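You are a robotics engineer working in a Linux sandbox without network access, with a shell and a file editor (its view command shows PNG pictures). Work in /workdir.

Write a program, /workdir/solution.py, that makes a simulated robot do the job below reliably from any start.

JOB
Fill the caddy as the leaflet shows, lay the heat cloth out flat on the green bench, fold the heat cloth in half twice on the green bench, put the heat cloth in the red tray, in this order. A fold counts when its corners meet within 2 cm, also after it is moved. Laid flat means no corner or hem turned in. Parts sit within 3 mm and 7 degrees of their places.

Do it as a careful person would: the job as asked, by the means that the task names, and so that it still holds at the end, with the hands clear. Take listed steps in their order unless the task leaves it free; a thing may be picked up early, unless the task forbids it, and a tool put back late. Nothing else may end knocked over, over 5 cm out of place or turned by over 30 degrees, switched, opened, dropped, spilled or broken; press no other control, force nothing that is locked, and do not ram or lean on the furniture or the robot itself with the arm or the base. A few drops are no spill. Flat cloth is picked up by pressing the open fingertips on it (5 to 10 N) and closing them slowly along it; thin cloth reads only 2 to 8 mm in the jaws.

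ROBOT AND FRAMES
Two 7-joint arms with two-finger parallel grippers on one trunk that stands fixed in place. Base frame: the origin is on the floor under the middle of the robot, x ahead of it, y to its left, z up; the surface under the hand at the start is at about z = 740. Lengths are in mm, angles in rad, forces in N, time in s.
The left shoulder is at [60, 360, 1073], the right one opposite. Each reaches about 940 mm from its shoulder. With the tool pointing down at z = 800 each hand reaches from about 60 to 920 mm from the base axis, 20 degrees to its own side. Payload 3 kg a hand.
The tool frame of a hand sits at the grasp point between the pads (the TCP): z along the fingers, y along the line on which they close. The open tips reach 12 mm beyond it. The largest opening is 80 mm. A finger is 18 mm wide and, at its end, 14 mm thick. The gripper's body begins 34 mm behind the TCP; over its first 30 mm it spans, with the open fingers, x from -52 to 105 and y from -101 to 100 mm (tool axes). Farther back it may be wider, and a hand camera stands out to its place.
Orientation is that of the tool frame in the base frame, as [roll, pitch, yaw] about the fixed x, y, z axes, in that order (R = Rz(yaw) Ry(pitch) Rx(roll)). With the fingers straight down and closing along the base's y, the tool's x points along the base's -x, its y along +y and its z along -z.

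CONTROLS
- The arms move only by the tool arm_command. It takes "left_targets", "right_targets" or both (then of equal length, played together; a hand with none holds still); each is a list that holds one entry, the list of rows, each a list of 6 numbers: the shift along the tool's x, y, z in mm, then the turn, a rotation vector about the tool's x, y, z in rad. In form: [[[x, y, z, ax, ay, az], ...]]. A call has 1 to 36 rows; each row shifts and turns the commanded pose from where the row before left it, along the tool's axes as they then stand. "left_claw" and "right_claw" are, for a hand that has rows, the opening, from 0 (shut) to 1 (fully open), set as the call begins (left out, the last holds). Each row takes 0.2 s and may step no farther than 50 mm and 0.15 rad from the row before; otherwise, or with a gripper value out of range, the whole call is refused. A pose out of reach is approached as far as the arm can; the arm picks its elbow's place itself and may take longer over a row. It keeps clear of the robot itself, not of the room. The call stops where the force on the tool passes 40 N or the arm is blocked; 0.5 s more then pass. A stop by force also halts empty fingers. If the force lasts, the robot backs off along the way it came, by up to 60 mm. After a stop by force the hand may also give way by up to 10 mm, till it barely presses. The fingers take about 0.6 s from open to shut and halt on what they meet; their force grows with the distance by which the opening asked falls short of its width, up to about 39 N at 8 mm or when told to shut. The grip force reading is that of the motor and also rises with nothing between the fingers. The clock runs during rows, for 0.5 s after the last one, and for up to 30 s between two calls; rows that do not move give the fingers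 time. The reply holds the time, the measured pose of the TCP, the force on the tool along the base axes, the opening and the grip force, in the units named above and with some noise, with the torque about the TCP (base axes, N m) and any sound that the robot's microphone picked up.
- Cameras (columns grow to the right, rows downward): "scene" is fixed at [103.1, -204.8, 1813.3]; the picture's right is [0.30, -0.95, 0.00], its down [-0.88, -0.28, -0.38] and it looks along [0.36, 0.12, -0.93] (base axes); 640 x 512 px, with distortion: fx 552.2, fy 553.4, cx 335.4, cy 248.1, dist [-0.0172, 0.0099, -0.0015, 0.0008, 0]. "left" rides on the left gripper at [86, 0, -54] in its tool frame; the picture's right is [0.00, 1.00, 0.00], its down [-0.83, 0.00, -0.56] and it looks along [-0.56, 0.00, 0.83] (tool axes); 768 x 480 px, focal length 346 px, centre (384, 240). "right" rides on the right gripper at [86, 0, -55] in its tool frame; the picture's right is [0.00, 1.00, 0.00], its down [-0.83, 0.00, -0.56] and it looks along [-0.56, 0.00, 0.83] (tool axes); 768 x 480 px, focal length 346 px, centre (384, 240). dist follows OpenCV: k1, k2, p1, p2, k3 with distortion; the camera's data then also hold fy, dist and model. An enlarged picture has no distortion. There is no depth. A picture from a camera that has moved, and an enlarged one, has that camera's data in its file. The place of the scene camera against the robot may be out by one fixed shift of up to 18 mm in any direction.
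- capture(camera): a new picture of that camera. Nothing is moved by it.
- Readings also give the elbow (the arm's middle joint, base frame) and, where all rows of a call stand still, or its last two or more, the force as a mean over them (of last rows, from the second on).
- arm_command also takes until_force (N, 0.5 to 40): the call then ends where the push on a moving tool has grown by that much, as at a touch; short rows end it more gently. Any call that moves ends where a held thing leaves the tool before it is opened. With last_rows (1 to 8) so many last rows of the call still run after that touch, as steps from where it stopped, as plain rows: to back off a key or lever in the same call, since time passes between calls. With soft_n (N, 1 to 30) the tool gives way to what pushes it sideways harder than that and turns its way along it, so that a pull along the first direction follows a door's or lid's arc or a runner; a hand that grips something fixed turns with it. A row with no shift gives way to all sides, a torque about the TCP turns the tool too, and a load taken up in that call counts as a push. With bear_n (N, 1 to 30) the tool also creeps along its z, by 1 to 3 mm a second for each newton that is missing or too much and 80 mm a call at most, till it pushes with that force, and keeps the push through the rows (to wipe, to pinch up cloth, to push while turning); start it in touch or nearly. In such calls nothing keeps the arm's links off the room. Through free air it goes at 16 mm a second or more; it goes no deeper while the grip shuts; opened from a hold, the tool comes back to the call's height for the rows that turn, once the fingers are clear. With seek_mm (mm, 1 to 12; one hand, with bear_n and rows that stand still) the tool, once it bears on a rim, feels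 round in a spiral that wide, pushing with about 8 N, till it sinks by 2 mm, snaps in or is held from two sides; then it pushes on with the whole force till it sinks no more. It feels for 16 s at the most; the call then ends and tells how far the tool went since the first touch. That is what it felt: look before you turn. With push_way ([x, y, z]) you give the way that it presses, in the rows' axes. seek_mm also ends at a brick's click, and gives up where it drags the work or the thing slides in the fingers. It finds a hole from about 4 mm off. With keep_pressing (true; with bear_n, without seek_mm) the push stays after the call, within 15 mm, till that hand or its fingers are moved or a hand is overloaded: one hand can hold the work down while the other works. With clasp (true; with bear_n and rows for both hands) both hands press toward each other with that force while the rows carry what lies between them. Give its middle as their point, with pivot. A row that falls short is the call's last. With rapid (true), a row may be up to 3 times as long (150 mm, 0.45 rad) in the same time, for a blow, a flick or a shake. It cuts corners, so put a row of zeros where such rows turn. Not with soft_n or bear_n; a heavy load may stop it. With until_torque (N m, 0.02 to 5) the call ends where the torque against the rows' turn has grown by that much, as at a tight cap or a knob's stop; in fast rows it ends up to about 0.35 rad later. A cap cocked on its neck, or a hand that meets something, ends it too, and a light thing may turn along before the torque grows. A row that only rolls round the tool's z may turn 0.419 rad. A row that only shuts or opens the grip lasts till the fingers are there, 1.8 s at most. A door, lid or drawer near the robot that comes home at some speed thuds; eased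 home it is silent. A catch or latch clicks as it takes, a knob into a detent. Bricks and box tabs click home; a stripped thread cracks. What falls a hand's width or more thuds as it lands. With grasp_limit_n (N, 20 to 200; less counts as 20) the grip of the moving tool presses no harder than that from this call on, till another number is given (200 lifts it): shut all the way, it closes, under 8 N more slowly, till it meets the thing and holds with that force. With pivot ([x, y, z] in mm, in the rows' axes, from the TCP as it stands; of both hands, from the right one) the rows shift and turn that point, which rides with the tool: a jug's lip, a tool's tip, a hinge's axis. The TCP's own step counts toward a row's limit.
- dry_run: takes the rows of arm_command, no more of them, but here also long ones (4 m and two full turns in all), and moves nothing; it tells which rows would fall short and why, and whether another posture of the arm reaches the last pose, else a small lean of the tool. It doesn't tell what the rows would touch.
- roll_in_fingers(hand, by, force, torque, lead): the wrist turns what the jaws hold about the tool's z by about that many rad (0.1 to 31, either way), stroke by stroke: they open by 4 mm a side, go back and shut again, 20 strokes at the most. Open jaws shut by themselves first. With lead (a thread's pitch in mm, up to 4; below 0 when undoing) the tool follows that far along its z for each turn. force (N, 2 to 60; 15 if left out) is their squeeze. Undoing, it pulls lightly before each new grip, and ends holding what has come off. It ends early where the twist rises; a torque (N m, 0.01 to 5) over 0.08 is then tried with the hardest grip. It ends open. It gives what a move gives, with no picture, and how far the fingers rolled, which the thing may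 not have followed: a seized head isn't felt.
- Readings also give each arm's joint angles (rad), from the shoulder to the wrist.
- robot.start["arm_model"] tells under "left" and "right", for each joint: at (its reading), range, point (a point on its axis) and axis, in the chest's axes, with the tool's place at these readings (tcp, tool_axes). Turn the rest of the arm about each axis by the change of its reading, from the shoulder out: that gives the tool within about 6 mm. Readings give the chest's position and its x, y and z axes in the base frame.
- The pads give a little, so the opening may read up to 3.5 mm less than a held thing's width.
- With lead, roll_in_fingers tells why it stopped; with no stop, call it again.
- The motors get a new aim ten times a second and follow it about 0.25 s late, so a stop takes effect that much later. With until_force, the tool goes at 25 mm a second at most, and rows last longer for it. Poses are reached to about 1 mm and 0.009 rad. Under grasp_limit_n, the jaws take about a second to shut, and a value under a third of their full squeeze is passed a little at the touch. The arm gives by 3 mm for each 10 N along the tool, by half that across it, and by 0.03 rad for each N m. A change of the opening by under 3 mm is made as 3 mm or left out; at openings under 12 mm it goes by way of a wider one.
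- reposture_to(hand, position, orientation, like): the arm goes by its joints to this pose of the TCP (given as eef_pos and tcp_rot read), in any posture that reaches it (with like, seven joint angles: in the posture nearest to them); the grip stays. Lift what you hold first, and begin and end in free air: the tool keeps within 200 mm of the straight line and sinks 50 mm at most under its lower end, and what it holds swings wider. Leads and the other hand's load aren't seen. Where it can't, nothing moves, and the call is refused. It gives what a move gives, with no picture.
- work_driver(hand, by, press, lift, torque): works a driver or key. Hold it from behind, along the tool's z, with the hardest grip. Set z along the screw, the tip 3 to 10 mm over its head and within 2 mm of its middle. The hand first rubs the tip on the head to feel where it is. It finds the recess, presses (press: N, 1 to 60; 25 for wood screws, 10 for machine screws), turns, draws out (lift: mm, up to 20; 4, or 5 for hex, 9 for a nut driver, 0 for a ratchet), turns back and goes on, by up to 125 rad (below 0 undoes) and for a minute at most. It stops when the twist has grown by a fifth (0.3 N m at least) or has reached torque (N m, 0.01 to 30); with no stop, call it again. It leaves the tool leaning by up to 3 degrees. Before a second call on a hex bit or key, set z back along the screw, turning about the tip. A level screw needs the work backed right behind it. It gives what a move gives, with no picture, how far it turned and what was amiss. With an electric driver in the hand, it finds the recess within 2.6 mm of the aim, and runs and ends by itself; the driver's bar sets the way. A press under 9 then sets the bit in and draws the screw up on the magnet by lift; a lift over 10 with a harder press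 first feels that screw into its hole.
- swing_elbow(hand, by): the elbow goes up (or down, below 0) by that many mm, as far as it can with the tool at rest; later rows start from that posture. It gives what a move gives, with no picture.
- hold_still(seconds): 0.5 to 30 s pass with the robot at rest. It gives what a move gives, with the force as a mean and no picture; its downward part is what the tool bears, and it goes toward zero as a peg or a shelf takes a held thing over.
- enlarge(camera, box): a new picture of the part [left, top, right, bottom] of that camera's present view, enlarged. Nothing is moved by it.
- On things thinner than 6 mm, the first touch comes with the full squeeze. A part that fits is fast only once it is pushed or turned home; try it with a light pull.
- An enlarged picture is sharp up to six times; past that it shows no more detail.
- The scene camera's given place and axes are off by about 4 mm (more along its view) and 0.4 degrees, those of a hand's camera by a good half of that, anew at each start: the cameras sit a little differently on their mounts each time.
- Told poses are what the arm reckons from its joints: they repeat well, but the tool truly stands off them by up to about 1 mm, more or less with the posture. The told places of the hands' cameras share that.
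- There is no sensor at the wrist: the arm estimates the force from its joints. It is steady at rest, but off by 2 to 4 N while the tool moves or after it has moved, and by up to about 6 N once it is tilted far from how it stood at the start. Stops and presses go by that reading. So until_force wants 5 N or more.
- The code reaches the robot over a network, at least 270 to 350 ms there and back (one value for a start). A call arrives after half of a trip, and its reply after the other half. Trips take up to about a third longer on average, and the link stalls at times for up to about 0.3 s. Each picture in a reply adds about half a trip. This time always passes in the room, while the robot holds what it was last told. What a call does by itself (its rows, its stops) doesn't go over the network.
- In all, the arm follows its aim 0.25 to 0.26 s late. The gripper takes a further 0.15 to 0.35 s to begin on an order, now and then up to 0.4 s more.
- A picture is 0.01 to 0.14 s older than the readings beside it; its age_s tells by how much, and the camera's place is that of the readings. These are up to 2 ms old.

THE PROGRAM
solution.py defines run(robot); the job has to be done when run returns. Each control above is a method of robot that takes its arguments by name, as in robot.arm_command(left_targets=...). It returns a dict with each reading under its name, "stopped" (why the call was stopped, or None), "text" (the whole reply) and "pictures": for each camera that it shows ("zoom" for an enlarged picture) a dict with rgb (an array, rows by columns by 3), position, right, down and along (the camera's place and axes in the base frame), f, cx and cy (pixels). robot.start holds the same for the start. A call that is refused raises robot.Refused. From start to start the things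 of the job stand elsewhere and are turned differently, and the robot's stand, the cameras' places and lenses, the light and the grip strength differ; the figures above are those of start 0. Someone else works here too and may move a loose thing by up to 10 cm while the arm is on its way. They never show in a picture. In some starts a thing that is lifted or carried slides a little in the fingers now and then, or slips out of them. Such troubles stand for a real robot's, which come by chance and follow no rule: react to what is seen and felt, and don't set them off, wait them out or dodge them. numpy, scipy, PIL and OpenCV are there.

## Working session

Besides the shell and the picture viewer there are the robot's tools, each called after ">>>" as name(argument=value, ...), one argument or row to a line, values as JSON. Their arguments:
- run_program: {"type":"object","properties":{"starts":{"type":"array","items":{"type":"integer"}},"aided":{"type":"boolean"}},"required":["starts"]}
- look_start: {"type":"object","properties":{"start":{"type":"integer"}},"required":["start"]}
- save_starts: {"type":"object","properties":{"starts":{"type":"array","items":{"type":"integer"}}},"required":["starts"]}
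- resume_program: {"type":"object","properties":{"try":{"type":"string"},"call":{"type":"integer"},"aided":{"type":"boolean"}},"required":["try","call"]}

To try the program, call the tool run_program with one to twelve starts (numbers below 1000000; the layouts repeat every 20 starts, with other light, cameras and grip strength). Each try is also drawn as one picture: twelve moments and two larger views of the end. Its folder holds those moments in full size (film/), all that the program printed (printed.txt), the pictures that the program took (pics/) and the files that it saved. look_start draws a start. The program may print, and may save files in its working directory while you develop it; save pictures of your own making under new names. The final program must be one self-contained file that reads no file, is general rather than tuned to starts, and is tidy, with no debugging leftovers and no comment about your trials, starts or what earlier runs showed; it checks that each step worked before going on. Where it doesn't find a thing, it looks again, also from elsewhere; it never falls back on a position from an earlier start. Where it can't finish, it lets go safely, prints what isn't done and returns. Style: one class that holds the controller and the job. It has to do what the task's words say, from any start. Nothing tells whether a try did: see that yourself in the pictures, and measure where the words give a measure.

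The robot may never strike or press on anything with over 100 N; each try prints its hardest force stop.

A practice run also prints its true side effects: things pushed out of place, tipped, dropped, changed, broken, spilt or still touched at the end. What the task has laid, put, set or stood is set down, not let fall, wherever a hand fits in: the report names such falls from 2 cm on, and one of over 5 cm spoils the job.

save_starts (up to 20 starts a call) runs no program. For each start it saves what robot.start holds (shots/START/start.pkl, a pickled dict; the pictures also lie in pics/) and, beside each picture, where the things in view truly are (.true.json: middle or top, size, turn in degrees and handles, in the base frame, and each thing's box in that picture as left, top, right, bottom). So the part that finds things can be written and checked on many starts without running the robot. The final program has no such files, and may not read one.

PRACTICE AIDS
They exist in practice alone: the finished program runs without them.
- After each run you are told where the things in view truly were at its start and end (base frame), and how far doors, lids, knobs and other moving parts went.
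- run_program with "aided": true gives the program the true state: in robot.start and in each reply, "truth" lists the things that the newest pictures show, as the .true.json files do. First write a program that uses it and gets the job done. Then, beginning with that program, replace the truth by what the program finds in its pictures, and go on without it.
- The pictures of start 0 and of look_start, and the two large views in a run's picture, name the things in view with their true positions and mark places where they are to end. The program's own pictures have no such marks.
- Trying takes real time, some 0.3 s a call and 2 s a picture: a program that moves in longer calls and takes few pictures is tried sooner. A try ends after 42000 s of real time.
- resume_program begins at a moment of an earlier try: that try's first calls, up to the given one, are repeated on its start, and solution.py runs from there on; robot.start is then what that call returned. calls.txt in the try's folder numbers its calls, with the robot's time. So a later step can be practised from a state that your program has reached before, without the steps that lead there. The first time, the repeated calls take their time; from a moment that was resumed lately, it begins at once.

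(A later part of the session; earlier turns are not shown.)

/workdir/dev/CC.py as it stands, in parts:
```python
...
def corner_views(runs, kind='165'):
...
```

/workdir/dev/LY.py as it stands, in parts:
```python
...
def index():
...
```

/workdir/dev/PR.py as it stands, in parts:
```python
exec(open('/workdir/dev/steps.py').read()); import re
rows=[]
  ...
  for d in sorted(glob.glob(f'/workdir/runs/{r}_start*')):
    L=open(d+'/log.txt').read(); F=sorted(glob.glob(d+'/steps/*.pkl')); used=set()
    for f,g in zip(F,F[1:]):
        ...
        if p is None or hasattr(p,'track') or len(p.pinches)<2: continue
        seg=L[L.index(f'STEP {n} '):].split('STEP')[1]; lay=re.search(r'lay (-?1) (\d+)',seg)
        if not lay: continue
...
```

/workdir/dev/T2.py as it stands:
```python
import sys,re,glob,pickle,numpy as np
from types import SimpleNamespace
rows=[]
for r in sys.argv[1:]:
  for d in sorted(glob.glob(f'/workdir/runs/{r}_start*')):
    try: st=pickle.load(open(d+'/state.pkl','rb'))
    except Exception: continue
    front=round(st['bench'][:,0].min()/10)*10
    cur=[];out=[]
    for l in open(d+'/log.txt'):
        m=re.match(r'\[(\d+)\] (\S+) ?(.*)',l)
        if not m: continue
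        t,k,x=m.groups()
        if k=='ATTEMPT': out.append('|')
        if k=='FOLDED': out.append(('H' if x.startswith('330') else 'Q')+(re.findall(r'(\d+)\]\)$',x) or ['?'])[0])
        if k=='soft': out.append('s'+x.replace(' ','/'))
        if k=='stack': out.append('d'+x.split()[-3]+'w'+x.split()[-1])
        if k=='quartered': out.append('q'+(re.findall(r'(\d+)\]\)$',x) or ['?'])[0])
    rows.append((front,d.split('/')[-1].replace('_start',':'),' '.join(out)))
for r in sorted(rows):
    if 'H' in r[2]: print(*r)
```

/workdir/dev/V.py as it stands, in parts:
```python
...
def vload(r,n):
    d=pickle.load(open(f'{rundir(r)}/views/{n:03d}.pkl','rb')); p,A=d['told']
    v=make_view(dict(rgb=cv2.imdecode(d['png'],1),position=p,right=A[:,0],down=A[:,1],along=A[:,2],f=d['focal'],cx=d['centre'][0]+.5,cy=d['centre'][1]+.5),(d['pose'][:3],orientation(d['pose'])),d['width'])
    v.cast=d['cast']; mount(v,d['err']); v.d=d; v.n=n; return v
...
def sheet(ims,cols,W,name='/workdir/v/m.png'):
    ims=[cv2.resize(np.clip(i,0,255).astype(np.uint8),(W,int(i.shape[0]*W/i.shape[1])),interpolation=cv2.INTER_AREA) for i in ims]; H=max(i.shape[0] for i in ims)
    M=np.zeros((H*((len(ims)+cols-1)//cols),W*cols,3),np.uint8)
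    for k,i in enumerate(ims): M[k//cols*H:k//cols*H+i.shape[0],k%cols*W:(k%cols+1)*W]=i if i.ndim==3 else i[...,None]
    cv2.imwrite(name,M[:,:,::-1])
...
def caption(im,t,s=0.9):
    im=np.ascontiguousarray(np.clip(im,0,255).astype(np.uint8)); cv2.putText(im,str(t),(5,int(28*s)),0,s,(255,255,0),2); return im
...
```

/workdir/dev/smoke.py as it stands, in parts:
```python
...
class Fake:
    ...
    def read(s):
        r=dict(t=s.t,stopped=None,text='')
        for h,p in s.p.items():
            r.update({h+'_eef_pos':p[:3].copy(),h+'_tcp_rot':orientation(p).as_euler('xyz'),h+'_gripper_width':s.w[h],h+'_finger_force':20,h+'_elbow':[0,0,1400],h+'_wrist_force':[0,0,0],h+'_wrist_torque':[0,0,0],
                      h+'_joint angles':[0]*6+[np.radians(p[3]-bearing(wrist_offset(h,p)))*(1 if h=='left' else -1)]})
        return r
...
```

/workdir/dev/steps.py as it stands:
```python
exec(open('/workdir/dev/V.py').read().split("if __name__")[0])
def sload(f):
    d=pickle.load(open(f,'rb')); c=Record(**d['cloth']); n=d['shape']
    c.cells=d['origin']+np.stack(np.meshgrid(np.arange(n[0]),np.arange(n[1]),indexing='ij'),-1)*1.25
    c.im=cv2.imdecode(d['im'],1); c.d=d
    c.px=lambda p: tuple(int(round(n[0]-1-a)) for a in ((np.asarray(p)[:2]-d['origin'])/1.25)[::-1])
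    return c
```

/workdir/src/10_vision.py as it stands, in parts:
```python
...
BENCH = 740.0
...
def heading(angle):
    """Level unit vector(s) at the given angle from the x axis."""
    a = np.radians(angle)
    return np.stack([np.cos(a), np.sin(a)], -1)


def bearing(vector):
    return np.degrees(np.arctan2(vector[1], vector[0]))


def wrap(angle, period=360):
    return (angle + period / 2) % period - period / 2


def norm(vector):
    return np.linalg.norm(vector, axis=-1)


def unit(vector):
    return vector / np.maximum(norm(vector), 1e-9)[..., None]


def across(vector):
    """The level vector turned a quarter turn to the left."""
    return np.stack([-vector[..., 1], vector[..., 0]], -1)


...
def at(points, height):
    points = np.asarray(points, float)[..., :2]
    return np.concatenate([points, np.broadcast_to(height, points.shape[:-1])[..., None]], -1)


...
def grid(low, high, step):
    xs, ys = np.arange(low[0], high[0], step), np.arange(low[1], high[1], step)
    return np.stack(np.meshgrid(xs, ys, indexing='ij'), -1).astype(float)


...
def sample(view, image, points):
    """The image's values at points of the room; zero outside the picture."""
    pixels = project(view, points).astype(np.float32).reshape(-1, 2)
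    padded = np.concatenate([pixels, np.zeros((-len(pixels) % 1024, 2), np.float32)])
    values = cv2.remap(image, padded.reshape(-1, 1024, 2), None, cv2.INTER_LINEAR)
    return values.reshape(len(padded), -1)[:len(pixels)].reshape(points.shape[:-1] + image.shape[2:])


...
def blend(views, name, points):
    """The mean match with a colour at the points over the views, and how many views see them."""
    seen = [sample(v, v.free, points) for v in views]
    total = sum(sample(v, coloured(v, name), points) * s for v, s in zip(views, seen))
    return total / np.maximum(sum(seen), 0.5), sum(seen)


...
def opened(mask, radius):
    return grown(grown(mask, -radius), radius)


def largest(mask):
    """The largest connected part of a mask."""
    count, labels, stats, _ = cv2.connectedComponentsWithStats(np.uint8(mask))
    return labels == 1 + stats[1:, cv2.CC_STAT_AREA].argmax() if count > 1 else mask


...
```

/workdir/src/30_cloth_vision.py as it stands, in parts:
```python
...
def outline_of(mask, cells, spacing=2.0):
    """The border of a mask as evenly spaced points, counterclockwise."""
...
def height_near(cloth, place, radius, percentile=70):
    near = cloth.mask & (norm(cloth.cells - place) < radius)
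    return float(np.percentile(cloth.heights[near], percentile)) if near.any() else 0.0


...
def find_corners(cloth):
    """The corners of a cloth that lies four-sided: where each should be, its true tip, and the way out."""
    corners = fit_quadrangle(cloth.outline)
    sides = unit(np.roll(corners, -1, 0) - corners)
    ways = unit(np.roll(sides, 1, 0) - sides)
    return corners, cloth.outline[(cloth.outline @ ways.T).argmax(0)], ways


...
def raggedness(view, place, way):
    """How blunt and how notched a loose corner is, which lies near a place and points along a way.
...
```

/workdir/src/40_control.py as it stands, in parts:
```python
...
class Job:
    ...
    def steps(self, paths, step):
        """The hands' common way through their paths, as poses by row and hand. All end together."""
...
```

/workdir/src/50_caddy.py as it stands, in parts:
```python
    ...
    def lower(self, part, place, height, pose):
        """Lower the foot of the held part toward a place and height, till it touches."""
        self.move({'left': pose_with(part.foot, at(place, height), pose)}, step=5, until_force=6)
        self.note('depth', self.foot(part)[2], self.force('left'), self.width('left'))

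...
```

View /workdir/v/m.png

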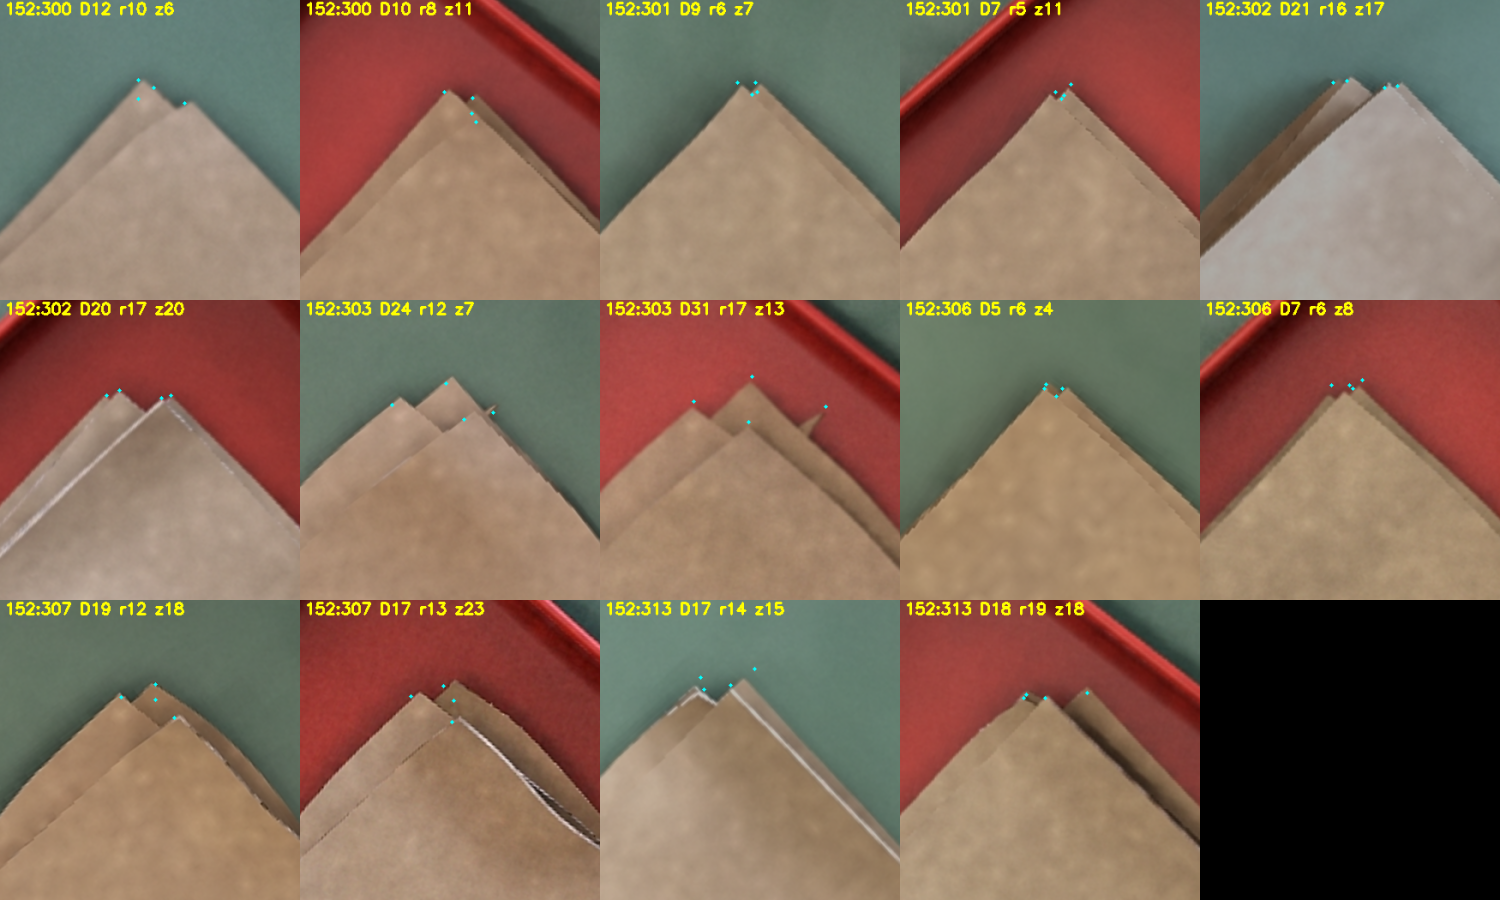

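```bash
cd /workdir && cat > dev/TS.py <<'E'
exec(open('/workdir/dev/CC.py').read().split("if __name__")[0]+"if __name__"+open('/workdir/dev/CC.py').read().split("if __name__")[1])
def tipspan(view, place, way, k=4, lim=135, op=1):
    cells = grid(place - 100, place + 100, 0.5)
    mask = largest(opened(blend([view], 'cloth', at(cells, BENCH + 4))[0] > 0.5, op))
    outline = outline_of(mask, cells, 1.0)
    back, ahead = (np.roll(outline, shift, 0) - outline for shift in (k, -k))
    angles = (bearing(back.T) - bearing(ahead.T)) % 360
    top=outline[(outline @ way).argmax()]
    tips = (angles == minimum_filter1d(angles, 2*k+1, mode='wrap')) & (angles < lim) & (norm(outline-top)<55)
    T=outline[tips]
    return (norm(T[:,None]-T).max() if len(T) else 0), len(T)
for n,v,p,w,rg,X in corner_views(sys.argv[1:]):
    D=max(norm(a-b) for a,b in combinations(X,2)); D2=max(norm((a-b)[:2]) for a,b in combinations(X,2))
    print(n,f'D{D:.0f} D2 {D2:.0f} z{np.ptp(X[:,2]):.0f} r{rg:.0f} now{raggedness(v,p,w):.0f}',[ '%.0f/%d'%tipspan(v,p,w,k,l) for k,l in ((3,135),(4,140),(5,145))])
E
grep -l "ragged [0-9]" runs/*/log.txt | cut -d/ -f2 | cut -d_ -f1 | sort -u | tr '\n' ' '; python dev/TS.py 140 144 152; grep -n "def opened" -A6 src/10_vision.py; grep -n "def grown" -A6 src/10_vision.py
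```

```text
080 140 144 147 150 151 152 140_start283 D127 D2 127 z1 r21 now21 ['19/2', '19/2', '19/2']
140_start283 D127 D2 127 z1 r27 now27 ['43/3', '43/3', '43/3']
144_start243 D16 D2 15 z10 r17 now17 ['11/2', '11/2', '12/2']
144_start243 D17 D2 16 z9 r15 now16 ['15/3', '17/3', '17/3']
144_start253 D16 D2 16 z8 r22 now21 ['17/2', '16/2', '16/2']
152_start300 D12 D2 12 z6 r10 now10 ['13/2', '13/2', '13/2']
152_start300 D10 D2 10 z7 r8 now7 ['7/2', '7/2', '8/2']
152_start301 D9 D2 5 z7 r6 now6 ['5/2', '6/2', '5/2']
152_start301 D7 D2 4 z7 r5 now5 ['0/1', '0/1', '0/1']
152_start302 D21 D2 15 z17 r16 now15 ['0/1', '12/2', '11/2']
152_start302 D20 D2 15 z16 r17 now16 ['0/1', '11/2', '11/2']
152_start303 D24 D2 24 z7 r12 now13 ['22/3', '23/3', '23/3']
152_start303 D31 D2 31 z9 r17 now16 ['29/3', '29/3', '29/3']
152_start306 D5 D2 4 z4 r6 now6 ['0/1', '0/1', '0/1']
152_start306 D7 D2 7 z4 r6 now7 ['9/2', '0/1', '9/2']
152_start307 D19 D2 13 z18 r12 now13 ['7/2', '9/2', '9/2']
152_start307 D17 D2 11 z16 r13 now13 ['9/2', '9/2', '8/2']
152_start313 D17 D2 13 z15 r14 now15 ['12/2', '12/2', '12/2']
152_start313 D18 D2 15 z14 r19 now19 ['14/2', '14/2', '14/2']
223:def opened(mask, radius):
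224-    return grown(grown(mask, -radius), radius)
225-
226-
227-def largest(mask):
228-    """The largest connected part of a mask."""
229-    count, labels, stats, _ = cv2.connectedComponentsWithStats(np.uint8(mask))
216:def grown(mask, radius):
217-    """A mask grown by a radius in cells, or shrunk where that is negative."""
218-    if radius < 0:
219-        return ~grown(~mask, -radius)
220-    return cv2.distanceTransform(np.uint8(~mask), cv2.DIST_L2, cv2.DIST_MASK_PRECISE) <= radius
221-
222-
```

```bash
cd /workdir && cat > dev/EX.py <<'E'
exec(open('/workdir/dev/V.py').read().split("if __name__")[0]); import re
def extra_views(runs):
    for r in runs:
        for d in sorted(glob.glob(f'/workdir/runs/{r}_start*')):
            for l in open(d+'/log.txt'):
                m=re.search(r'extra (\d+) (\d+) \[([^]]*)\] (-?\d+)',l)
                if m:
                    V=[vload(d.split('/')[-1],i) for i in range(int(m[1]),int(m[2])+1)]
                    if not V: continue
                    t=[t for t in (V[0].d['truth'] or []) if 'own_corners' in t]
                    yield d.split('/')[-1], V, np.array(m[3].split(),float), heading(float(m[4])), np.array(t[0]['own_corners']) if t else None
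if __name__=='__main__':
    ims=[]; sel=os.environ.get('SEL')
    for k,(n,V,p,w,X) in enumerate(extra_views(sys.argv[1:])):
        D=max(norm(a-b) for a,b in combinations(X,2)); print(k,n,len(V),round(D),(X[:,2]-741).round())
        if sel and str(k) not in sel.split(','): continue
        for v in (V+V[:1]*3)[:4]:
            g=grid((-45,-35),(25,35),0.2); pts=p+g[...,:1]*w+g[...,1:]*across(w)
            im=sample(v,v.rgb,at(pts,BENCH+4)); im=im*170/max(np.percentile(im.max(-1),80),1); im=np.ascontiguousarray(np.clip(im,0,255).astype(np.uint8))
            for c in X:
                c=c+(c-v.position)*(BENCH+4-c[2])/(c[2]-v.position[2]); q=((c[:2]-p)@np.transpose([w,across(w)])+(45,35))/0.2; cv2.circle(im,(int(q[1]),int(q[0])),2,(0,255,255),-1)
            ims.append(caption(im[::-1,::-1],f"{k} {n.split('start')[1]} D{D:.0f}",0.6))
    sheet(ims,int(os.environ.get('C',4)),int(os.environ.get('W',280)))
E
SEL=99 python dev/EX.py 152 2>&1 | head -30
```

```text
0 152_start300 3 12 [0. 6. 3. 2.]
1 152_start300 3 12 [0. 6. 3. 2.]
2 152_start300 1 10 [ 4. 11.  9.  5.]
3 152_start301 4 8 [2. 3. 6. 0.]
4 152_start301 4 9 [2. 3. 7. 0.]
5 152_start301 3 7 [ 6.  8. 11.  4.]
6 152_start302 4 22 [18.  4.  2.  0.]
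7 152_start302 4 21 [17.  4.  3.  0.]
8 152_start302 3 20 [20.  7.  8.  4.]
9 152_start303 3 23 [0. 7. 3. 0.]
10 152_start303 4 24 [0. 7. 3. 0.]
11 152_start303 3 31 [ 4. 13.  4.  4.]
12 152_start306 4 5 [4. 0. 2. 3.]
13 152_start306 3 7 [8. 4. 5. 6.]
14 152_start307 3 19 [ 0. 18.  7.  6.]
15 152_start307 3 19 [ 0. 18.  7.  6.]
16 152_start307 1 17 [ 7. 23. 12. 12.]
17 152_start309 4 24 [19.  5.  4.  0.]
18 152_start310 4 18 [ 7.  8. 12.  6.]
19 152_start313 3 16 [15.  0.  5. 10.]
20 152_start313 3 17 [15.  0.  5. 11.]
21 152_start313 1 18 [18.  4.  7. 14.]
Traceback (most recent call last):
  File "/workdir/dev/EX.py", line 23, in <module>
    sheet(ims,int(os.environ.get('C',4)),int(os.environ.get('W',280)))
    ~~~~~^^^^^^^^^^^^^^^^^^^^^^^^^^^^^^^^^^^^^^^^^^^^^^^^^^^^^^^^^^^^^
  File "<string>", line 12, in sheet
ValueError: max() iterable argument is empty
```

```bash
cd /workdir && SEL=7,15,17,18 python dev/EX.py 152 2>&1 | tail -1; sed -n 1,140p src/10_vision.py
```

```text
21 152_start313 1 18 [18.  4.  7. 14.]
"""Fill the stringer caddy, spread the heat cloth, fold it twice and put it in the red tray.

Lengths are in mm and angles in degrees, in the robot's base frame, unless said otherwise.
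"""
import re
from contextlib import suppress
from itertools import combinations, islice, product
from types import SimpleNamespace as Record

import cv2
import numpy as np
from scipy.ndimage import binary_fill_holes, map_coordinates, minimum_filter1d
from scipy.optimize import least_squares
from scipy.spatial import KDTree
from scipy.spatial.transform import Rotation

BENCH = 740.0
UP = np.array([0.0, 0.0, 1.0])

# The caddy in its own frame: x along the rows, y toward the row of tubes.
CADDY_HALF = (85.0, 55.0)
CADDY_TOP = BENCH + 34
HOLE_FLOOR = BENCH + 8
TUBE_HOLES = [(-63.0, 28.0), (-21.0, 28.0), (21.0, 28.0), (63.0, 28.0)]
DOTS = [(x, 7.0) for x, _ in TUBE_HOLES]
CANDLE_HOLES = [(-60.0, -28.0), (-20.0, -28.0)]
BLOCK_HOLE = (19.0, -28.0)
GLUE_HOLE = (60.0, -28.0)
HOLE_RADII = [11.9] * 4 + [9.7, 9.7, 14.0, 14.9]
TUBE_COLOURS = ('red', 'black', 'blue', 'green')

# Per kind of part: the band of heights that shows its colour, and the heights to grip it at.
TUBE = Record(radius=11.1, height=114.0, band=(101.5, 113.2), grips=(90, 100, 108), square=False)
PARTS = {
    **{colour: TUBE for colour in TUBE_COLOURS},
    'candle': Record(radius=9.0, height=85.0, band=(0.0, 74.8), grips=(58, 65, 72), square=False),
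    'block': Record(radius=12.8, height=50.0, band=(0.3, 49.6), grips=(43, 46, 50), square=True),
    'glue': Record(radius=13.8, height=88.0, band=(0.0, 62.0), grips=(57, 61, 65), square=False),
}

# Ranges of log(red/green), log(blue/green) and log(green), each relative to the bench's own.
COLOURS = {
    'red': ((0.7, 9), (-0.17, 0.5), (-9, 9)),
    'black': ((0.02, 0.4), (0.05, 0.48), (-9, -0.15)),
    'blue': ((-0.5, 0.15), (0.48, 9), (-9, 9)),
    'green': ((-9, 0.02), (-9, -0.27), (-9, 9)),
    'candle': ((0.06, 0.36), (0.01, 0.38), (-0.6, 9)),
    'block': ((0.14, 0.45), (-0.25, 0.2), (-0.85, 9)),
    'glue': ((-9, -0.05), (0.38, 9), (-9, 9)),
    'wood': ((0.35, 0.75), (-0.42, -0.07), (-0.4, 9)),
    'paper': ((0.12, 0.38), (0.0, 0.28), (-0.45, 9)),
    'cloth': ((0.16, 0.62), (-0.35, 0.33), (-9, 9)),
    'bench': ((-0.22, 0.1), (-0.15, 0.27), (-9, 9)),
}
PALE = ('block', 'candle', 'cloth', 'paper')  # these turn white in strong light


# ---------------------------------------------------------------- geometry

def heading(angle):
    """Level unit vector(s) at the given angle from the x axis."""
    a = np.radians(angle)
    return np.stack([np.cos(a), np.sin(a)], -1)


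def bearing(vector):
    return np.degrees(np.arctan2(vector[1], vector[0]))


def wrap(angle, period=360):
    return (angle + period / 2) % period - period / 2


def norm(vector):
    return np.linalg.norm(vector, axis=-1)


def unit(vector):
    return vector / np.maximum(norm(vector), 1e-9)[..., None]


def across(vector):
    """The level vector turned a quarter turn to the left."""
    return np.stack([-vector[..., 1], vector[..., 0]], -1)


def turned(points, angle):
    points = np.asarray(points, float)
    cos, sin = heading(angle)
    return points * cos + across(points) * sin


def placed(points, pose):
    """Points of a thing's own frame in the base frame, for its pose (x, y, angle)."""
    return turned(points, pose[2]) + np.asarray(pose[:2])


def at(points, height):
    points = np.asarray(points, float)[..., :2]
    return np.concatenate([points, np.broadcast_to(height, points.shape[:-1])[..., None]], -1)


def ring(radius, count=32, square=False):
    """Points on a circle or on a square (radius: a half side or two), and their outward normals."""
    if not square:
        normals = heading(np.arange(count) * 360 / count)
        return normals * radius, normals
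    normals = np.repeat(heading(np.arange(4) * 90), count // 4, 0)
    along = np.tile(np.linspace(-0.85, 0.85, count // 4), 4)[:, None]
    return (normals + across(normals) * along) * radius, normals


def box(pose, low, high):
    """The corners of a rectangle that is given in a pose's own frame."""
    return placed([low, (high[0], low[1]), high, (low[0], high[1])], pose)


def gap(corners, points):
    """How far points lie outside a convex polygon, by its sides; negative inside."""
    normals = unit(across(np.roll(corners, -1, 0) - corners))
    normals *= np.sign(((corners - corners.mean(0)) * normals).sum(1))[:, None]
    return (points[..., :2] @ normals.T - (corners * normals).sum(1)).max(-1)


def grid(low, high, step):
    xs, ys = np.arange(low[0], high[0], step), np.arange(low[1], high[1], step)
    return np.stack(np.meshgrid(xs, ys, indexing='ij'), -1).astype(float)


# ---------------------------------------------------------------- pictures

def tints(rgb):
    """Per pixel: log(red/green), log(blue/green) and log(green)."""
    log = np.log(cv2.GaussianBlur(rgb, (0, 0), 0.8) + 6)
    return np.dstack([log[..., 0] - log[..., 1], log[..., 2] - log[..., 1], log[..., 1]])


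def make_view(picture, tool, opening):
    """A picture with its camera, and a mask of the pixels that the hand's own fingers leave free."""
    rgb = picture['rgb'].astype(np.float32)
```

View /workdir/v/m.png

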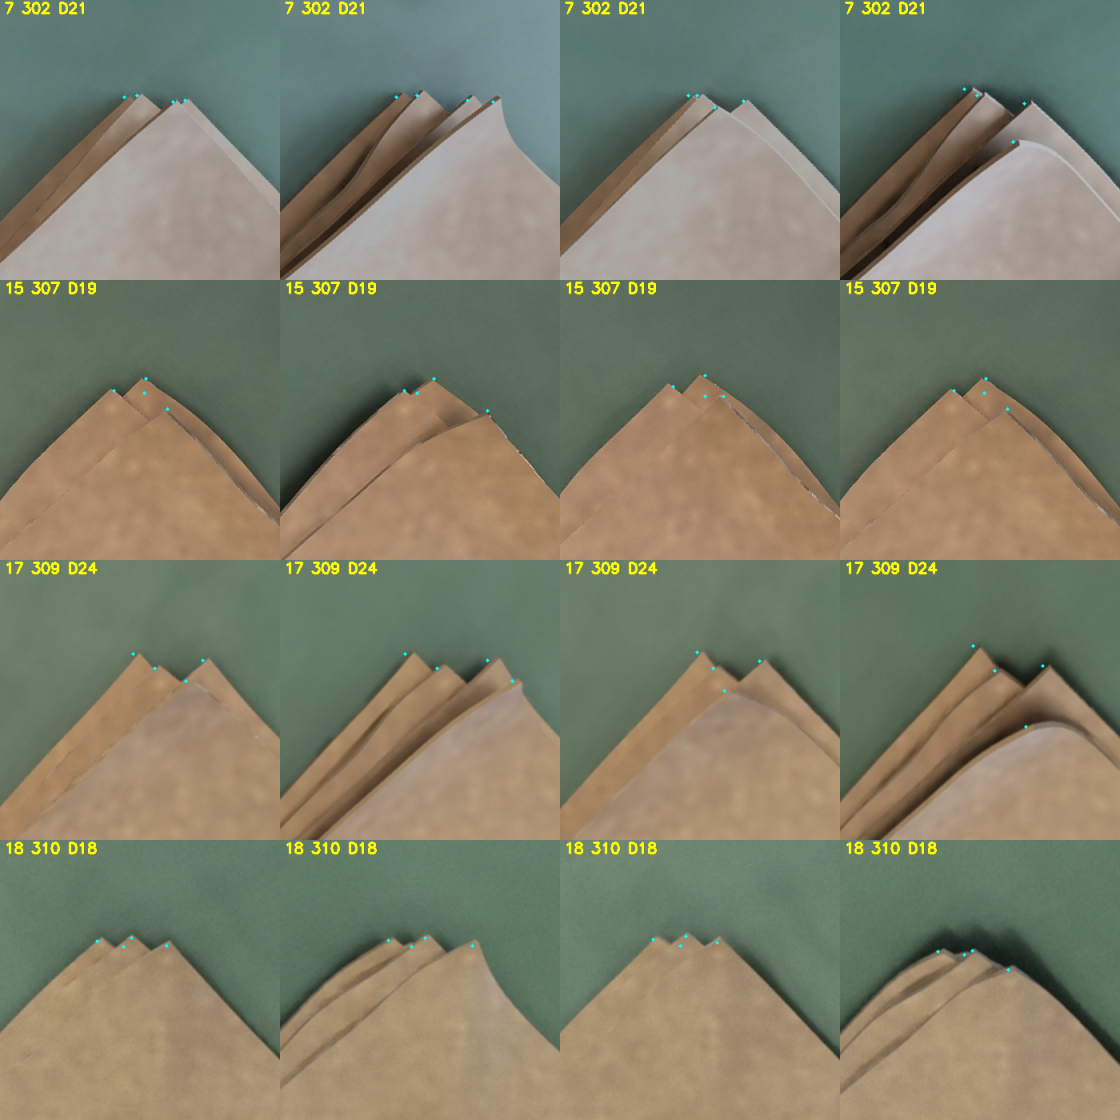

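```bash
cd /workdir && cat > dev/TS2.py <<'E'
exec(open('/workdir/dev/EX.py').read().rsplit("if __name__",1)[0])
def tipspan(view, place, way, k=4, lim=140, op=1):
    cells = grid(place - 100, place + 100, 0.5)
    mask = largest(opened(blend([view], 'cloth', at(cells, BENCH + 4))[0] > 0.5, op))
    outline = outline_of(mask, cells, 1.0)
    back, ahead = (np.roll(outline, shift, 0) - outline for shift in (k, -k))
    angles = (bearing(back.T) - bearing(ahead.T)) % 360
    top=outline[(outline @ way).argmax()]
    tips = (angles == minimum_filter1d(angles, 2*k+1, mode='wrap')) & (angles < lim) & (norm(outline-top)<45)
    T=at(outline[tips],BENCH+4)
    return (norm(np.cross(T[:,None]-T, unit(at(place,BENCH)-view.position))).max() if len(T) else 0), len(T)
for n,V,p,w,X in extra_views(sys.argv[1:]):
    D=max(norm(a-b) for a,b in combinations(X,2)); D2=max(norm((a-b)[:2]) for a,b in combinations(X,2))
    print(n[-3:],p,round(bearing(w)),f'D{D:.0f} D2 {D2:.0f} z{np.ptp(X[:,2]):.0f}',[ '%.0f/%d'%tipspan(v,p,w) for v in V], [round(float(np.degrees(np.arccos(-unit(at(p,BENCH)-v.position)[2])))) for v in V], V[0].d['hand'])
E
python dev/TS2.py 152; sed -n 1,182p src/40_control.py
```

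```text
300 [ 625. -256.] 27 D12 D2 11 z6 ['13/2', '12/2', '12/2'] [3, 34, 13] left
300 [ 684. -224.] 27 D12 D2 12 z6 ['13/2', '12/2', '12/2'] [8, 35, 16] left
300 [ 536. -433.] 38 D10 D2 10 z7 ['7/2'] [0] right
301 [606. -50.] 104 D8 D2 5 z6 ['6/2', '0/1', '6/2', '0/1'] [0, 35, 22, 34] left
301 [589.  15.] 104 D9 D2 5 z7 ['6/2', '0/1', '6/2', '0/1'] [0, 35, 24, 34] left
301 [ 606. -338.] 49 D7 D2 4 z7 ['0/1', '0/1', '6/2'] [0, 34, 23] right
302 [653.  13.] 103 D22 D2 15 z18 ['12/2', '21/4', '11/2', '15/2'] [0, 34, 18, 34] left
302 [641.  77.] 101 D21 D2 15 z17 ['14/2', '20/4', '12/2', '15/2'] [1, 34, 18, 34] left
302 [ 663. -253.] 48 D20 D2 15 z16 ['12/2', '21/4', '12/3'] [0, 34, 21] right
303 [ 651. -109.] 28 D23 D2 23 z7 ['22/3', '10/2', '23/3'] [1, 34, 16] left
303 [704. -77.] 32 D24 D2 24 z7 ['23/3', '10/2', '23/3', '20/3'] [0, 34, 16, 23] left
303 [ 532. -306.] 38 D31 D2 31 z9 ['29/3', '24/3', '25/3'] [1, 34, 33] right
306 [546.  -1.] 105 D5 D2 4 z4 ['0/1', '7/2', '0/1', '0/1'] [0, 34, 28, 34] left
306 [ 560. -297.] 47 D7 D2 7 z4 ['0/1', '7/2', '5/2'] [1, 34, 29] right
307 [ 641. -183.] 35 D19 D2 14 z18 ['8/2', '16/2', '9/2'] [0, 35, 10] left
307 [ 696. -144.] 34 D19 D2 13 z18 ['8/2', '0/1', '9/2'] [4, 35, 13] left
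307 [ 528. -377.] 42 D17 D2 11 z16 ['9/2'] [0] right
309 [641.  16.] 105 D24 D2 17 z19 ['18/2', '17/3', '15/2', '17/2'] [0, 35, 19, 34] left
310 [ 563. -130.] 40 D18 D2 17 z6 ['17/3', '17/3', '16/3', '0/1'] [0, 34, 15, 33] left
313 [ 653. -206.] 28 D16 D2 13 z15 ['12/2', '8/2', '13/2'] [3, 34, 14] left
313 [ 709. -177.] 29 D17 D2 13 z15 ['11/2', '8/2', '13/3'] [7, 34, 17] left
313 [ 536. -388.] 38 D18 D2 15 z14 ['13/2'] [0] right


class Unfinished(Exception):
    """A step of the job could not be done."""


class Job:
    """The controller of both arms, and the job that it does with them."""

    def __init__(self, robot):
        self.robot = robot
        self.readings = robot.hold_still(seconds=0.5)
        self.cameras = {hand: self.camera_on(hand) for hand in SHOULDERS}
        self.parking = {'left': tool_pose((400, 330), 1080, -40), 'right': tool_pose((400, -350), 1080, 20)}
        self.bench = self.leaflet = self.tray = self.tray_home = self.caddy = self.covered = self.square = None
        self.held = None   # the part that was last taken
        self.loose = []    # parts that stand on the bench
        self.seated = []   # parts that stand in the caddy
        self.failures = []  # poses of parts, and of the tool, at which a part could not be taken
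        self.avoided = []  # places at which a pinch caught no cloth, or did no good
        self.released = []  # places at which the cloth was last let go

    # ------------------------------------------------------------ moving

    def pose(self, hand):
        """The tool's pose, with its yaw counted on through the turns that the wrist has made."""
        turn = Rotation.from_euler('xyz', self.readings[hand + '_tcp_rot']) * DOWN.inv()
        pose = np.r_[self.readings[hand + '_eef_pos'], turn.as_euler('ZYX', degrees=True)]
        twist = np.degrees(self.readings[hand + '_joint angles'][6]) * (1 if hand == 'left' else -1)
        rough = bearing(wrist_offset(hand, pose)) + twist
        pose[3] = rough + wrap(pose[3] - rough)
        return pose

    def poses(self):
        return {hand: self.pose(hand) for hand in SHOULDERS}

    def width(self, hand):
        return self.readings[hand + '_gripper_width']

    def force(self, hand):
        return np.array(self.readings[hand + '_wrist_force'])

    def steps(self, paths, step):
        """The hands' common way through their paths, as poses by row and hand. All end together."""
        ways = [np.vstack([self.pose(hand), path]) for hand, path in paths.items()]
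        corners = np.stack([np.pad(way, ((max(map(len, ways)) - len(way), 0), (0, 0)), 'edge') for way in ways], 1)
        poses = [corners[0]]
        for start, end in zip(corners, corners[1:]):
            turn = (orientation(start).inv() * orientation(start + (end - start) / 100)).magnitude() * 100
            count = max(norm(end[:, :3] - start[:, :3]).max() / step, turn.max() / 0.14, 0.5)
            poses.extend(np.linspace(start, end, int(np.ceil(count)) + 1)[1:])
        return np.array(poses)

    def move(self, paths, step=48.0, opening=None, rest=0, **options):
        """Lead each hand through its pose or list of poses. False if stopped or left short."""
        poses = self.steps(paths, step)
        poses = np.concatenate([poses] + [poses[-1:]] * rest)
        for first in range(0, len(poses) - 1, 36):
            command = dict(options)
            for index, hand in enumerate(paths):
                command[hand + '_targets'] = [rows_between(poses[first:first + 37, index])]
                if opening is not None:
                    command[hand + '_claw'] = (opening[hand] if isinstance(opening, dict) else opening) / 80
            self.readings = self.robot.arm_command(**command)
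            goals = poses[first:first + 37][-1]
            missed = max(norm(self.pose(hand)[:3] - goal[:3]) for hand, goal in zip(paths, goals))
            if self.readings['stopped'] or missed > 12:
                return False
        return True

    def grip(self, hands, opening, rows=1, **options):
        """Set the opening of hands that stand still, or with None keep it."""
        for hand in hands:
            options[hand + '_targets'] = [[[0.0] * 6] * rows]
            if opening is not None:
                options[hand + '_claw'] = opening / 80
        self.readings = self.robot.arm_command(**options)

    def can_follow(self, paths):
        """Whether the arms can go along these paths from where they are."""
        poses = self.steps(paths, 48.0)
        poses = poses[np.unique(np.linspace(0, len(poses) - 1, 37).astype(int))]
        rows = {hand + '_targets': [rows_between(poses[:, index])] for index, hand in enumerate(paths)}
        try:
            return 'every row is in reach' in self.robot.dry_run(**rows)['text']
        except self.robot.Refused:
            return False

    def way(self, hand, start, goal, height):
        """Poses that lead up to a height at least, across within reach, and down to a goal."""
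        def slow_climb(pose, top):  # among the things on the bench the rows are short
            return [raised(pose, level) for level in np.arange(pose[2] + 22, min(top - 10, 930), 22)]

        ends = raised([start, goal], 0)
        ends[:, 2] = np.maximum([start[2], goal[2]], height)
        count = 2 + int(max(norm(ends[1, :3] - ends[0, :3]) / 44, np.abs(ends[1, 3:] - ends[0, 3:]).sum() / 7.8))
        level = within_reach(hand, np.linspace(*ends, count))
        if self.leaflet is not None and height < LEAFLET_TOP + 40:
            if clearance(level, 60, leaflet_points(self.leaflet)).min() < 15:
                return self.way(hand, start, goal, height + 30)
        return np.vstack(slow_climb(start, ends[0, 2]) + [level] + slow_climb(goal, ends[1, 2])[::-1] + [goal])

    def travel(self, hand, goal, height, opening=None):
        """Go to a pose over the top of things, and come to rest there."""
        return self.move({hand: self.way(hand, self.pose(hand), goal, height)}, opening=opening, rest=1)

    def reach(self, hand, goal, height, opening=None):
        """Travel with an empty hand. Where the arm jams, give it its usual posture, then the other arm too."""
        for jammed in ([], [hand], [OTHER[hand], hand]):
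            for arm in jammed:
                self.reset_posture(arm)
            if self.travel(hand, goal, height, opening):
                return
        raise Unfinished(f'the {hand} hand cannot get to {np.round(goal[:3])}')

    def reset_posture(self, hand):
        self.move({hand: within_reach(hand, raised([self.pose(hand)], max(self.pose(hand)[2], 1090)))})
        home = tool_pose(SHOULDERS[hand] + (400, 0, 0), 1120)
        with suppress(self.robot.Refused):
            self.readings = self.robot.reposture_to(
                hand=hand, position=home[:3].tolist(), orientation=orientation(home).as_euler('xyz').tolist(),
                like=[0.1, 0.0, 0.1, 2.2, 0.0, 1.0, 0.2])

    # ------------------------------------------------------------ looking

    def tool(self, hand):
        return self.pose(hand)[:3], orientation(self.pose(hand))

    def camera_on(self, hand):
        """How a hand's camera sits on its tool."""
        view = make_view(self.robot.capture(camera=hand)['pictures'][hand], self.tool(hand), self.width(hand))
        tcp, turn = self.tool(hand)
        return Record(offset=turn.inv().apply(view.position - tcp), axes=turn.inv().as_matrix() @ view.axes,
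                      focal=view.focal, centre=view.centre, size=np.array(view.rgb.shape[1::-1]),
                      error=np.zeros(6), cast=None)

    def look(self, hand, target=None, half=0.0):
        """A view of a hand's camera: all of it, or enlarged to a half width around a target."""
        camera, (tcp, turn) = self.cameras[hand], self.tool(hand)
        if target is None:
            picture = self.robot.capture(camera=hand)['pictures'][hand]
        else:
            local = (turn.inv().apply(target - tcp) - camera.offset) @ camera.axes
            size = np.minimum(camera.size * half * camera.focal / local[2] / camera.size[1], camera.size / 2)
            middle = np.clip(camera.centre + camera.focal * local[:2] / local[2], size, camera.size - size)
            frame = np.r_[middle - size, middle + size].round().astype(int).tolist()
            picture = self.robot.enlarge(camera=hand, box=frame)['pictures']['zoom']
        view = make_view(picture, (tcp, turn), self.width(hand))
        view.cast = camera.cast
        mount(view, camera.error)
        return view

    def look_from(self, place, height, pitch=34.0, yaw=0.0, target=None, half=0.0, hand='left'):
        """A view with a hand's camera at a place; a pitch of 34 makes it look straight down."""
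        if not self.has_cloth(OTHER[hand]):
            self.park(OTHER[hand])
        pose = pose_with(self.cameras[hand].offset, at(place, height), tool_pose(place, 0, yaw, pitch))
        self.reach(hand, within_reach(hand, pose[None])[0], min(pose[2], 1060), opening=80)
        return self.look(hand, target, half)

    def park(self, hand):
        """Take a hand out of the way; first straight away from the other one, if that is near."""
        pose, away = self.pose(hand), self.pose(hand)[:3] - self.pose(OTHER[hand])[:3]
        if norm(pose[:3] - self.parking[hand][:3]) > 20:
            if norm(away) < 230:
                aside = pose + np.r_[unit(away[:2]) * 100, 0, 0.4 * (OUTWARD[hand] - pose[3]), 0, 0]
                self.travel(hand, raised(aside, max(pose[2], 930)), 930)
            self.reach(hand, self.parking[hand], 1000, opening=80)
            if self.readings[hand + '_elbow'][2] < 1320:
                self.note('swing', hand, self.readings[hand + '_elbow'])
                with suppress(self.robot.Refused):
                    self.readings = self.robot.swing_elbow(hand=hand, by=1400 - self.readings[hand + '_elbow'][2])
                self.note('swung', self.readings[hand + '_elbow'])

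    def things(self, but=None):
        """Points on each thing that rises high above the bench."""
        return ([caddy_points(self.caddy), leaflet_points(self.leaflet)]
                + [part_points(part.name, part.pose) for part in self.loose if part is not but]
                + [part_points(part.name, self.hole_pose(part.hole), HOLE_FLOOR) for part in self.seated])

    def obstacles(self, but=None):
        return np.vstack(self.things(but) + [tray_points(self.tray)])
```

```bash
cd /workdir && grep -H "FOLDED 165" runs/152_start*/log.txt | sed 's/runs.152_start//; s/.log.txt//' | cut -c1-170; python dev/T2.py 152
```

```text
300:[727] FOLDED 165.0 True [168. 169. 170. 172.] [10.0] ([[0, 0, 0], [5, -9, 6], [4, 2, 3], [4, -1, 2]], [12])
300:[787] FOLDED 165.0 True [169. 169. 170. 172.] [10.0] ([[0, 0, 0], [4, -10, 6], [4, 2, 3], [4, -2, 2]], [12])
300:[874] FOLDED 165.0 True [167. 168. 171. 173.] [17.0] ([[0, 0, 4], [-1, -2, 11], [0, 8, 9], [3, 2, 5]], [10])
301:[754] FOLDED 165.0 True [166. 167. 172. 172.] [10.0] ([[0, 0, 2], [0, 3, 3], [-4, 1, 6], [1, 1, 0]], [8])
301:[815] FOLDED 165.0 True [166. 167. 173. 173.] [9.0] ([[0, 0, 2], [0, 3, 3], [-4, 2, 7], [1, 1, 0]], [9])
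301:[916] FOLDED 165.0 True [165. 167. 172. 172.] [14.0] ([[0, 0, 6], [3, 1, 8], [-1, 2, 11], [-1, 0, 4]], [7])
302:[1906] FOLDED 165.0 True [163. 165. 173. 178.] [17.0] ([[0, 0, 18], [3, 2, 4], [-9, 0, 2], [-12, -1, 0]], [22])
302:[1969] FOLDED 165.0 True [162. 165. 173. 177.] [19.0] ([[0, 0, 17], [3, 1, 4], [-9, 0, 3], [-12, -1, 0]], [21])
302:[2080] FOLDED 165.0 True [166. 167. 174. 177.] [17.0] ([[0, 0, 20], [2, -1, 7], [-6, 8, 8], [-9, 9, 4]], [20])
303:[902] FOLDED 165.0 True [163. 170. 172. 175.] [14.0] ([[0, 0, 0], [-5, 5, 7], [-9, 21, 3], [1, 13, 0]], [23])
303:[962] FOLDED 165.0 True [166. 170. 171. 172.] [14.0] ([[0, 0, 0], [-5, 5, 7], [-11, 21, 3], [0, 13, 0]], [24])
303:[1063] FOLDED 165.0 True [164. 169. 172. 180.] [17.0] ([[0, 0, 4], [-14, 12, 13], [-18, 25, 4], [-5, 18, 4]], [31])
306:[1165] FOLDED 165.0 True [167. 169. 171. 171.] [9.0] ([[0, 0, 4], [0, 1, 0], [3, -1, 2], [4, 1, 3]], [5])
306:[1265] FOLDED 165.0 True [165. 170. 172. 174.] [12.0] ([[0, 0, 8], [-3, 3, 4], [0, -1, 5], [3, -1, 6]], [7])
307:[1946] FOLDED 165.0 True [162. 167. 173. 174.] [19.0] ([[0, 0, 0], [0, -6, 18], [-3, 8, 7], [3, 3, 6]], [19])
307:[2010] FOLDED 165.0 True [163. 168. 173. 173.] [15.0] ([[0, 0, 0], [-1, -6, 18], [-4, 7, 7], [3, 2, 6]], [19])
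307:[2102] FOLDED 165.0 True [165. 166. 170. 173.] [15.0] ([[0, 0, 7], [-4, -3, 23], [-6, 8, 12], [1, 4, 12]], [17])
309:[1290] FOLDED 165.0 False [165. 168. 176. 182.] [19.0] ([[0, 0, 19], [3, 6, 5], [-8, 1, 4], [-14, 3, 0]], [24])
310:[1165] FOLDED 165.0 False [132. 163. 179. 187.] [13.0] ([[0, 0, 7], [6, -6, 8], [10, -14, 12], [3, -6, 6]], [18])
313:[1668] FOLDED 165.0 True [164. 166. 174. 175.] [13.0] ([[0, 0, 15], [5, -2, 0], [-2, 8, 5], [-4, 7, 10]], [16])
313:[1730] FOLDED 165.0 True [166. 166. 173. 175.] [13.0] ([[0, 0, 15], [6, -3, 0], [-2, 7, 5], [-4, 5, 11]], [17])
313:[1826] FOLDED 165.0 True [164. 165. 174. 176.] [17.0] ([[0, 0, 18], [7, -7, 4], [-2, 4, 7], [-3, 4, 14]], [18])
220 152:300 | H6 s4.8/11.6 s4.9/7.0 d12w5.4 q12 Q12 Q12 Q10
220 152:303 | H9 s5.1/5.8 d23w4.3 q23 Q23 Q24 Q31
220 152:307 | H13 | H13 s5.7/4.4 d19w5.0 q19 Q19 Q19 Q17
220 152:310 | H8 s5.9/6.7 d18w5.6 q18 Q18 |
220 152:313 | H13 s5.2/4.3 d16w4.4 q16 Q16 Q17 Q18
270 152:306 | H8 s5.6/4.8 d6w4.5 q5 Q5 Q7
320 152:301 | H6 s5.3/6.6 d8w4.6 q8 Q8 Q9 Q7
320 152:308 | H21 |
370 152:309 | H13 s5.7/4.0 d25w4.9 q24 Q24 |
380 152:302 | H13 s5.0/5.0 d22w4.5 q22 Q22 Q21 Q20
```

```bash
cd /workdir && cat > dev/UC.py <<'E'
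exec(open('/workdir/dev/steps.py').read()); import re
for r in sys.argv[1:]:
  for d in sorted(glob.glob(f'/workdir/runs/{r}_start*')):
    L=open(d+'/log.txt').read()
    for f in sorted(glob.glob(d+'/steps/*.pkl')):
        c=sload(f); p=c.d['plan']; n=int(f[-6:-4])
        if not hasattr(p,'below'): continue
        X=np.array(c.d['truth']['own_corners']); _,tips,ways=find_corners(c); o=[norm(tips-x[:2]).argmin() for x in X]
        seg=L[L.index(f'STEP {n} '):].split('ATTEMPT')[0]
        inner=re.search(r'halve to .* (\{.*\})',seg); lower=re.search(r'quarter to .* (\{.*\})',seg); st=re.search(r'stack 0 (.*)',seg); H=re.search(r'FOLDED 330.*(\[\d+, \d+\])\)',seg)
        print(d[-12:].replace('_start',':'),'z',(X[:,2]-741).astype(int),'seen',[int(height_near(c,tips[i]-ways[i]*10,10,70)) for i in o],'below',round(wrap(p.below)),'turn',round(p.turn),'in',inner and inner[1],'low',lower and lower[1],H and H[1],st and re.sub(' +',' ',st[1]))
E
python dev/UC.py 152
```

```text
152:300 z [0 0 0 0] seen [8, 5, 3, 2] below 24 turn 0 in {2, 3} low {0, 3} [5, 6] 45 [-1 0 3 -7] [-4 0 -1 4] [0 2 3 6] 12 11 5.4
152:301 z [0 2 0 1] seen [9, 7, 4, 5] below 179 turn 0 in {0, 1} low {0, 3} [3, 6] -45 [1 0 3 0] [0 0 1 4] [0 2 3 6] 8 5 4.6
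152:302 z [10  6  6 10] seen [11, 9, 8, 11] below -179 turn 0 in {1, 2} low {2, 3} [12, 13] -45 [-2 0 7 5] [ 2 0 -10 -8] [ 0 2 4 18] 22 15 4.5
152:303 z [6 1 0 0] seen [8, 9, 8, 1] below -4 turn 0 in {2, 3} low {0, 3} [4, 9] 45 [-11 0 3 -10] [ 4 0 -13 -2] [0 0 3 6] 23 22 4.3
152:306 z [0 0 0 0] seen [6, 7, 5, 4] below -1 turn 0 in {2, 3} low {1, 2} [6, 8] -45 [1 0 3 0] [ 4 0 -1 3] [0 2 3 4] 6 5 4.5
152:307 z [0 1 6 0] seen [2, 3, 8, 8] below 20 turn 0 in {0, 1} low {0, 3} [9, 13] None
152:307 z [ 0 11  0  5] seen [7, 12, 8, 6] below 19 turn 0 in {2, 3} low {0, 3} [9, 13] 45 [-4 0 2 -9] [-1 0 -8 0] [ 0 6 7 18] 19 13 5.0
152:308 z [ 8 14 12 13] seen [11, 13, 12, 11] below -4 turn 0 in {0, 1} low None [14, 21] None
152:309 z [11  7  4  7] seen [12, 11, 7, 11] below -179 turn 0 in {1, 2} low {2, 3} [9, 13] -45 [-1 0 10 2] [ 6 0 -9 -9] [ 0 4 5 19] 25 18 4.9
152:310 z [10 13  6  0] seen [13, 15, 7, 7] below -5 turn 0 in {0, 1} low {0, 3} [4, 8] 45 [-3 0 -2 -7] [ 5 0 8 15] [ 6 7 8 12] 18 17 5.6
152:313 z [10 11 11  0] seen [14, 11, 10, 4] below -156 turn 0 in {2, 3} low {1, 2} [7, 13] 45 [-6 0 -1 -6] [11 0 0 5] [ 0 5 10 14] 16 13 4.4
```

```bash
cd /workdir; cat dev/G.py; python dev/G.py 300 5 152:307:1,2,3 152:308:1,2 152:309:1,2 152:313:1,2,7 152:306:1,2 152:300:1,2 152:302:1
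```

```text
# G.py W C run:start:a-b ... -> cropped montage of steps
import sys; exec(open('/workdir/dev/steps.py').read())
W,C=int(sys.argv[1]),int(sys.argv[2]); ims=[]
for a in sys.argv[3:]:
    r,s,n=a.split(':'); d=sorted(glob.glob(f'/workdir/runs/{r}_start{s}'))[-1]
    ns=[k for p in n.split(',') for k in (range(int(p.split('-')[0]),int(p.split('-')[1])+1) if '-' in p else [int(p)])]
    for k in ns:
        f=f'{d}/steps/{k:02d}.png'
        if not os.path.exists(f): ims.append(np.zeros((W,W,3))); continue
        im=cv2.imread(f)[...,::-1]; c=sload(f[:-3]+'pkl'); m=(c.outline.min(0)+c.outline.max(0))/2; x,y=c.px(m); h=int(os.environ.get('H',170))
        top=im[:26,:].copy(); im=np.pad(im,((200,200),(200,200),(0,0)))[y+200-h:y+200+h,x+200-h:x+200+h].copy()
        msk=(top.min(-1)>245)[:,:2*h]; im[:26][:,:msk.shape[1]][msk]=255
        cv2.putText(im,s,(4,2*h-6),0,0.7,(255,255,0),2); ims.append(im)
sheet(ims,C,W)
```

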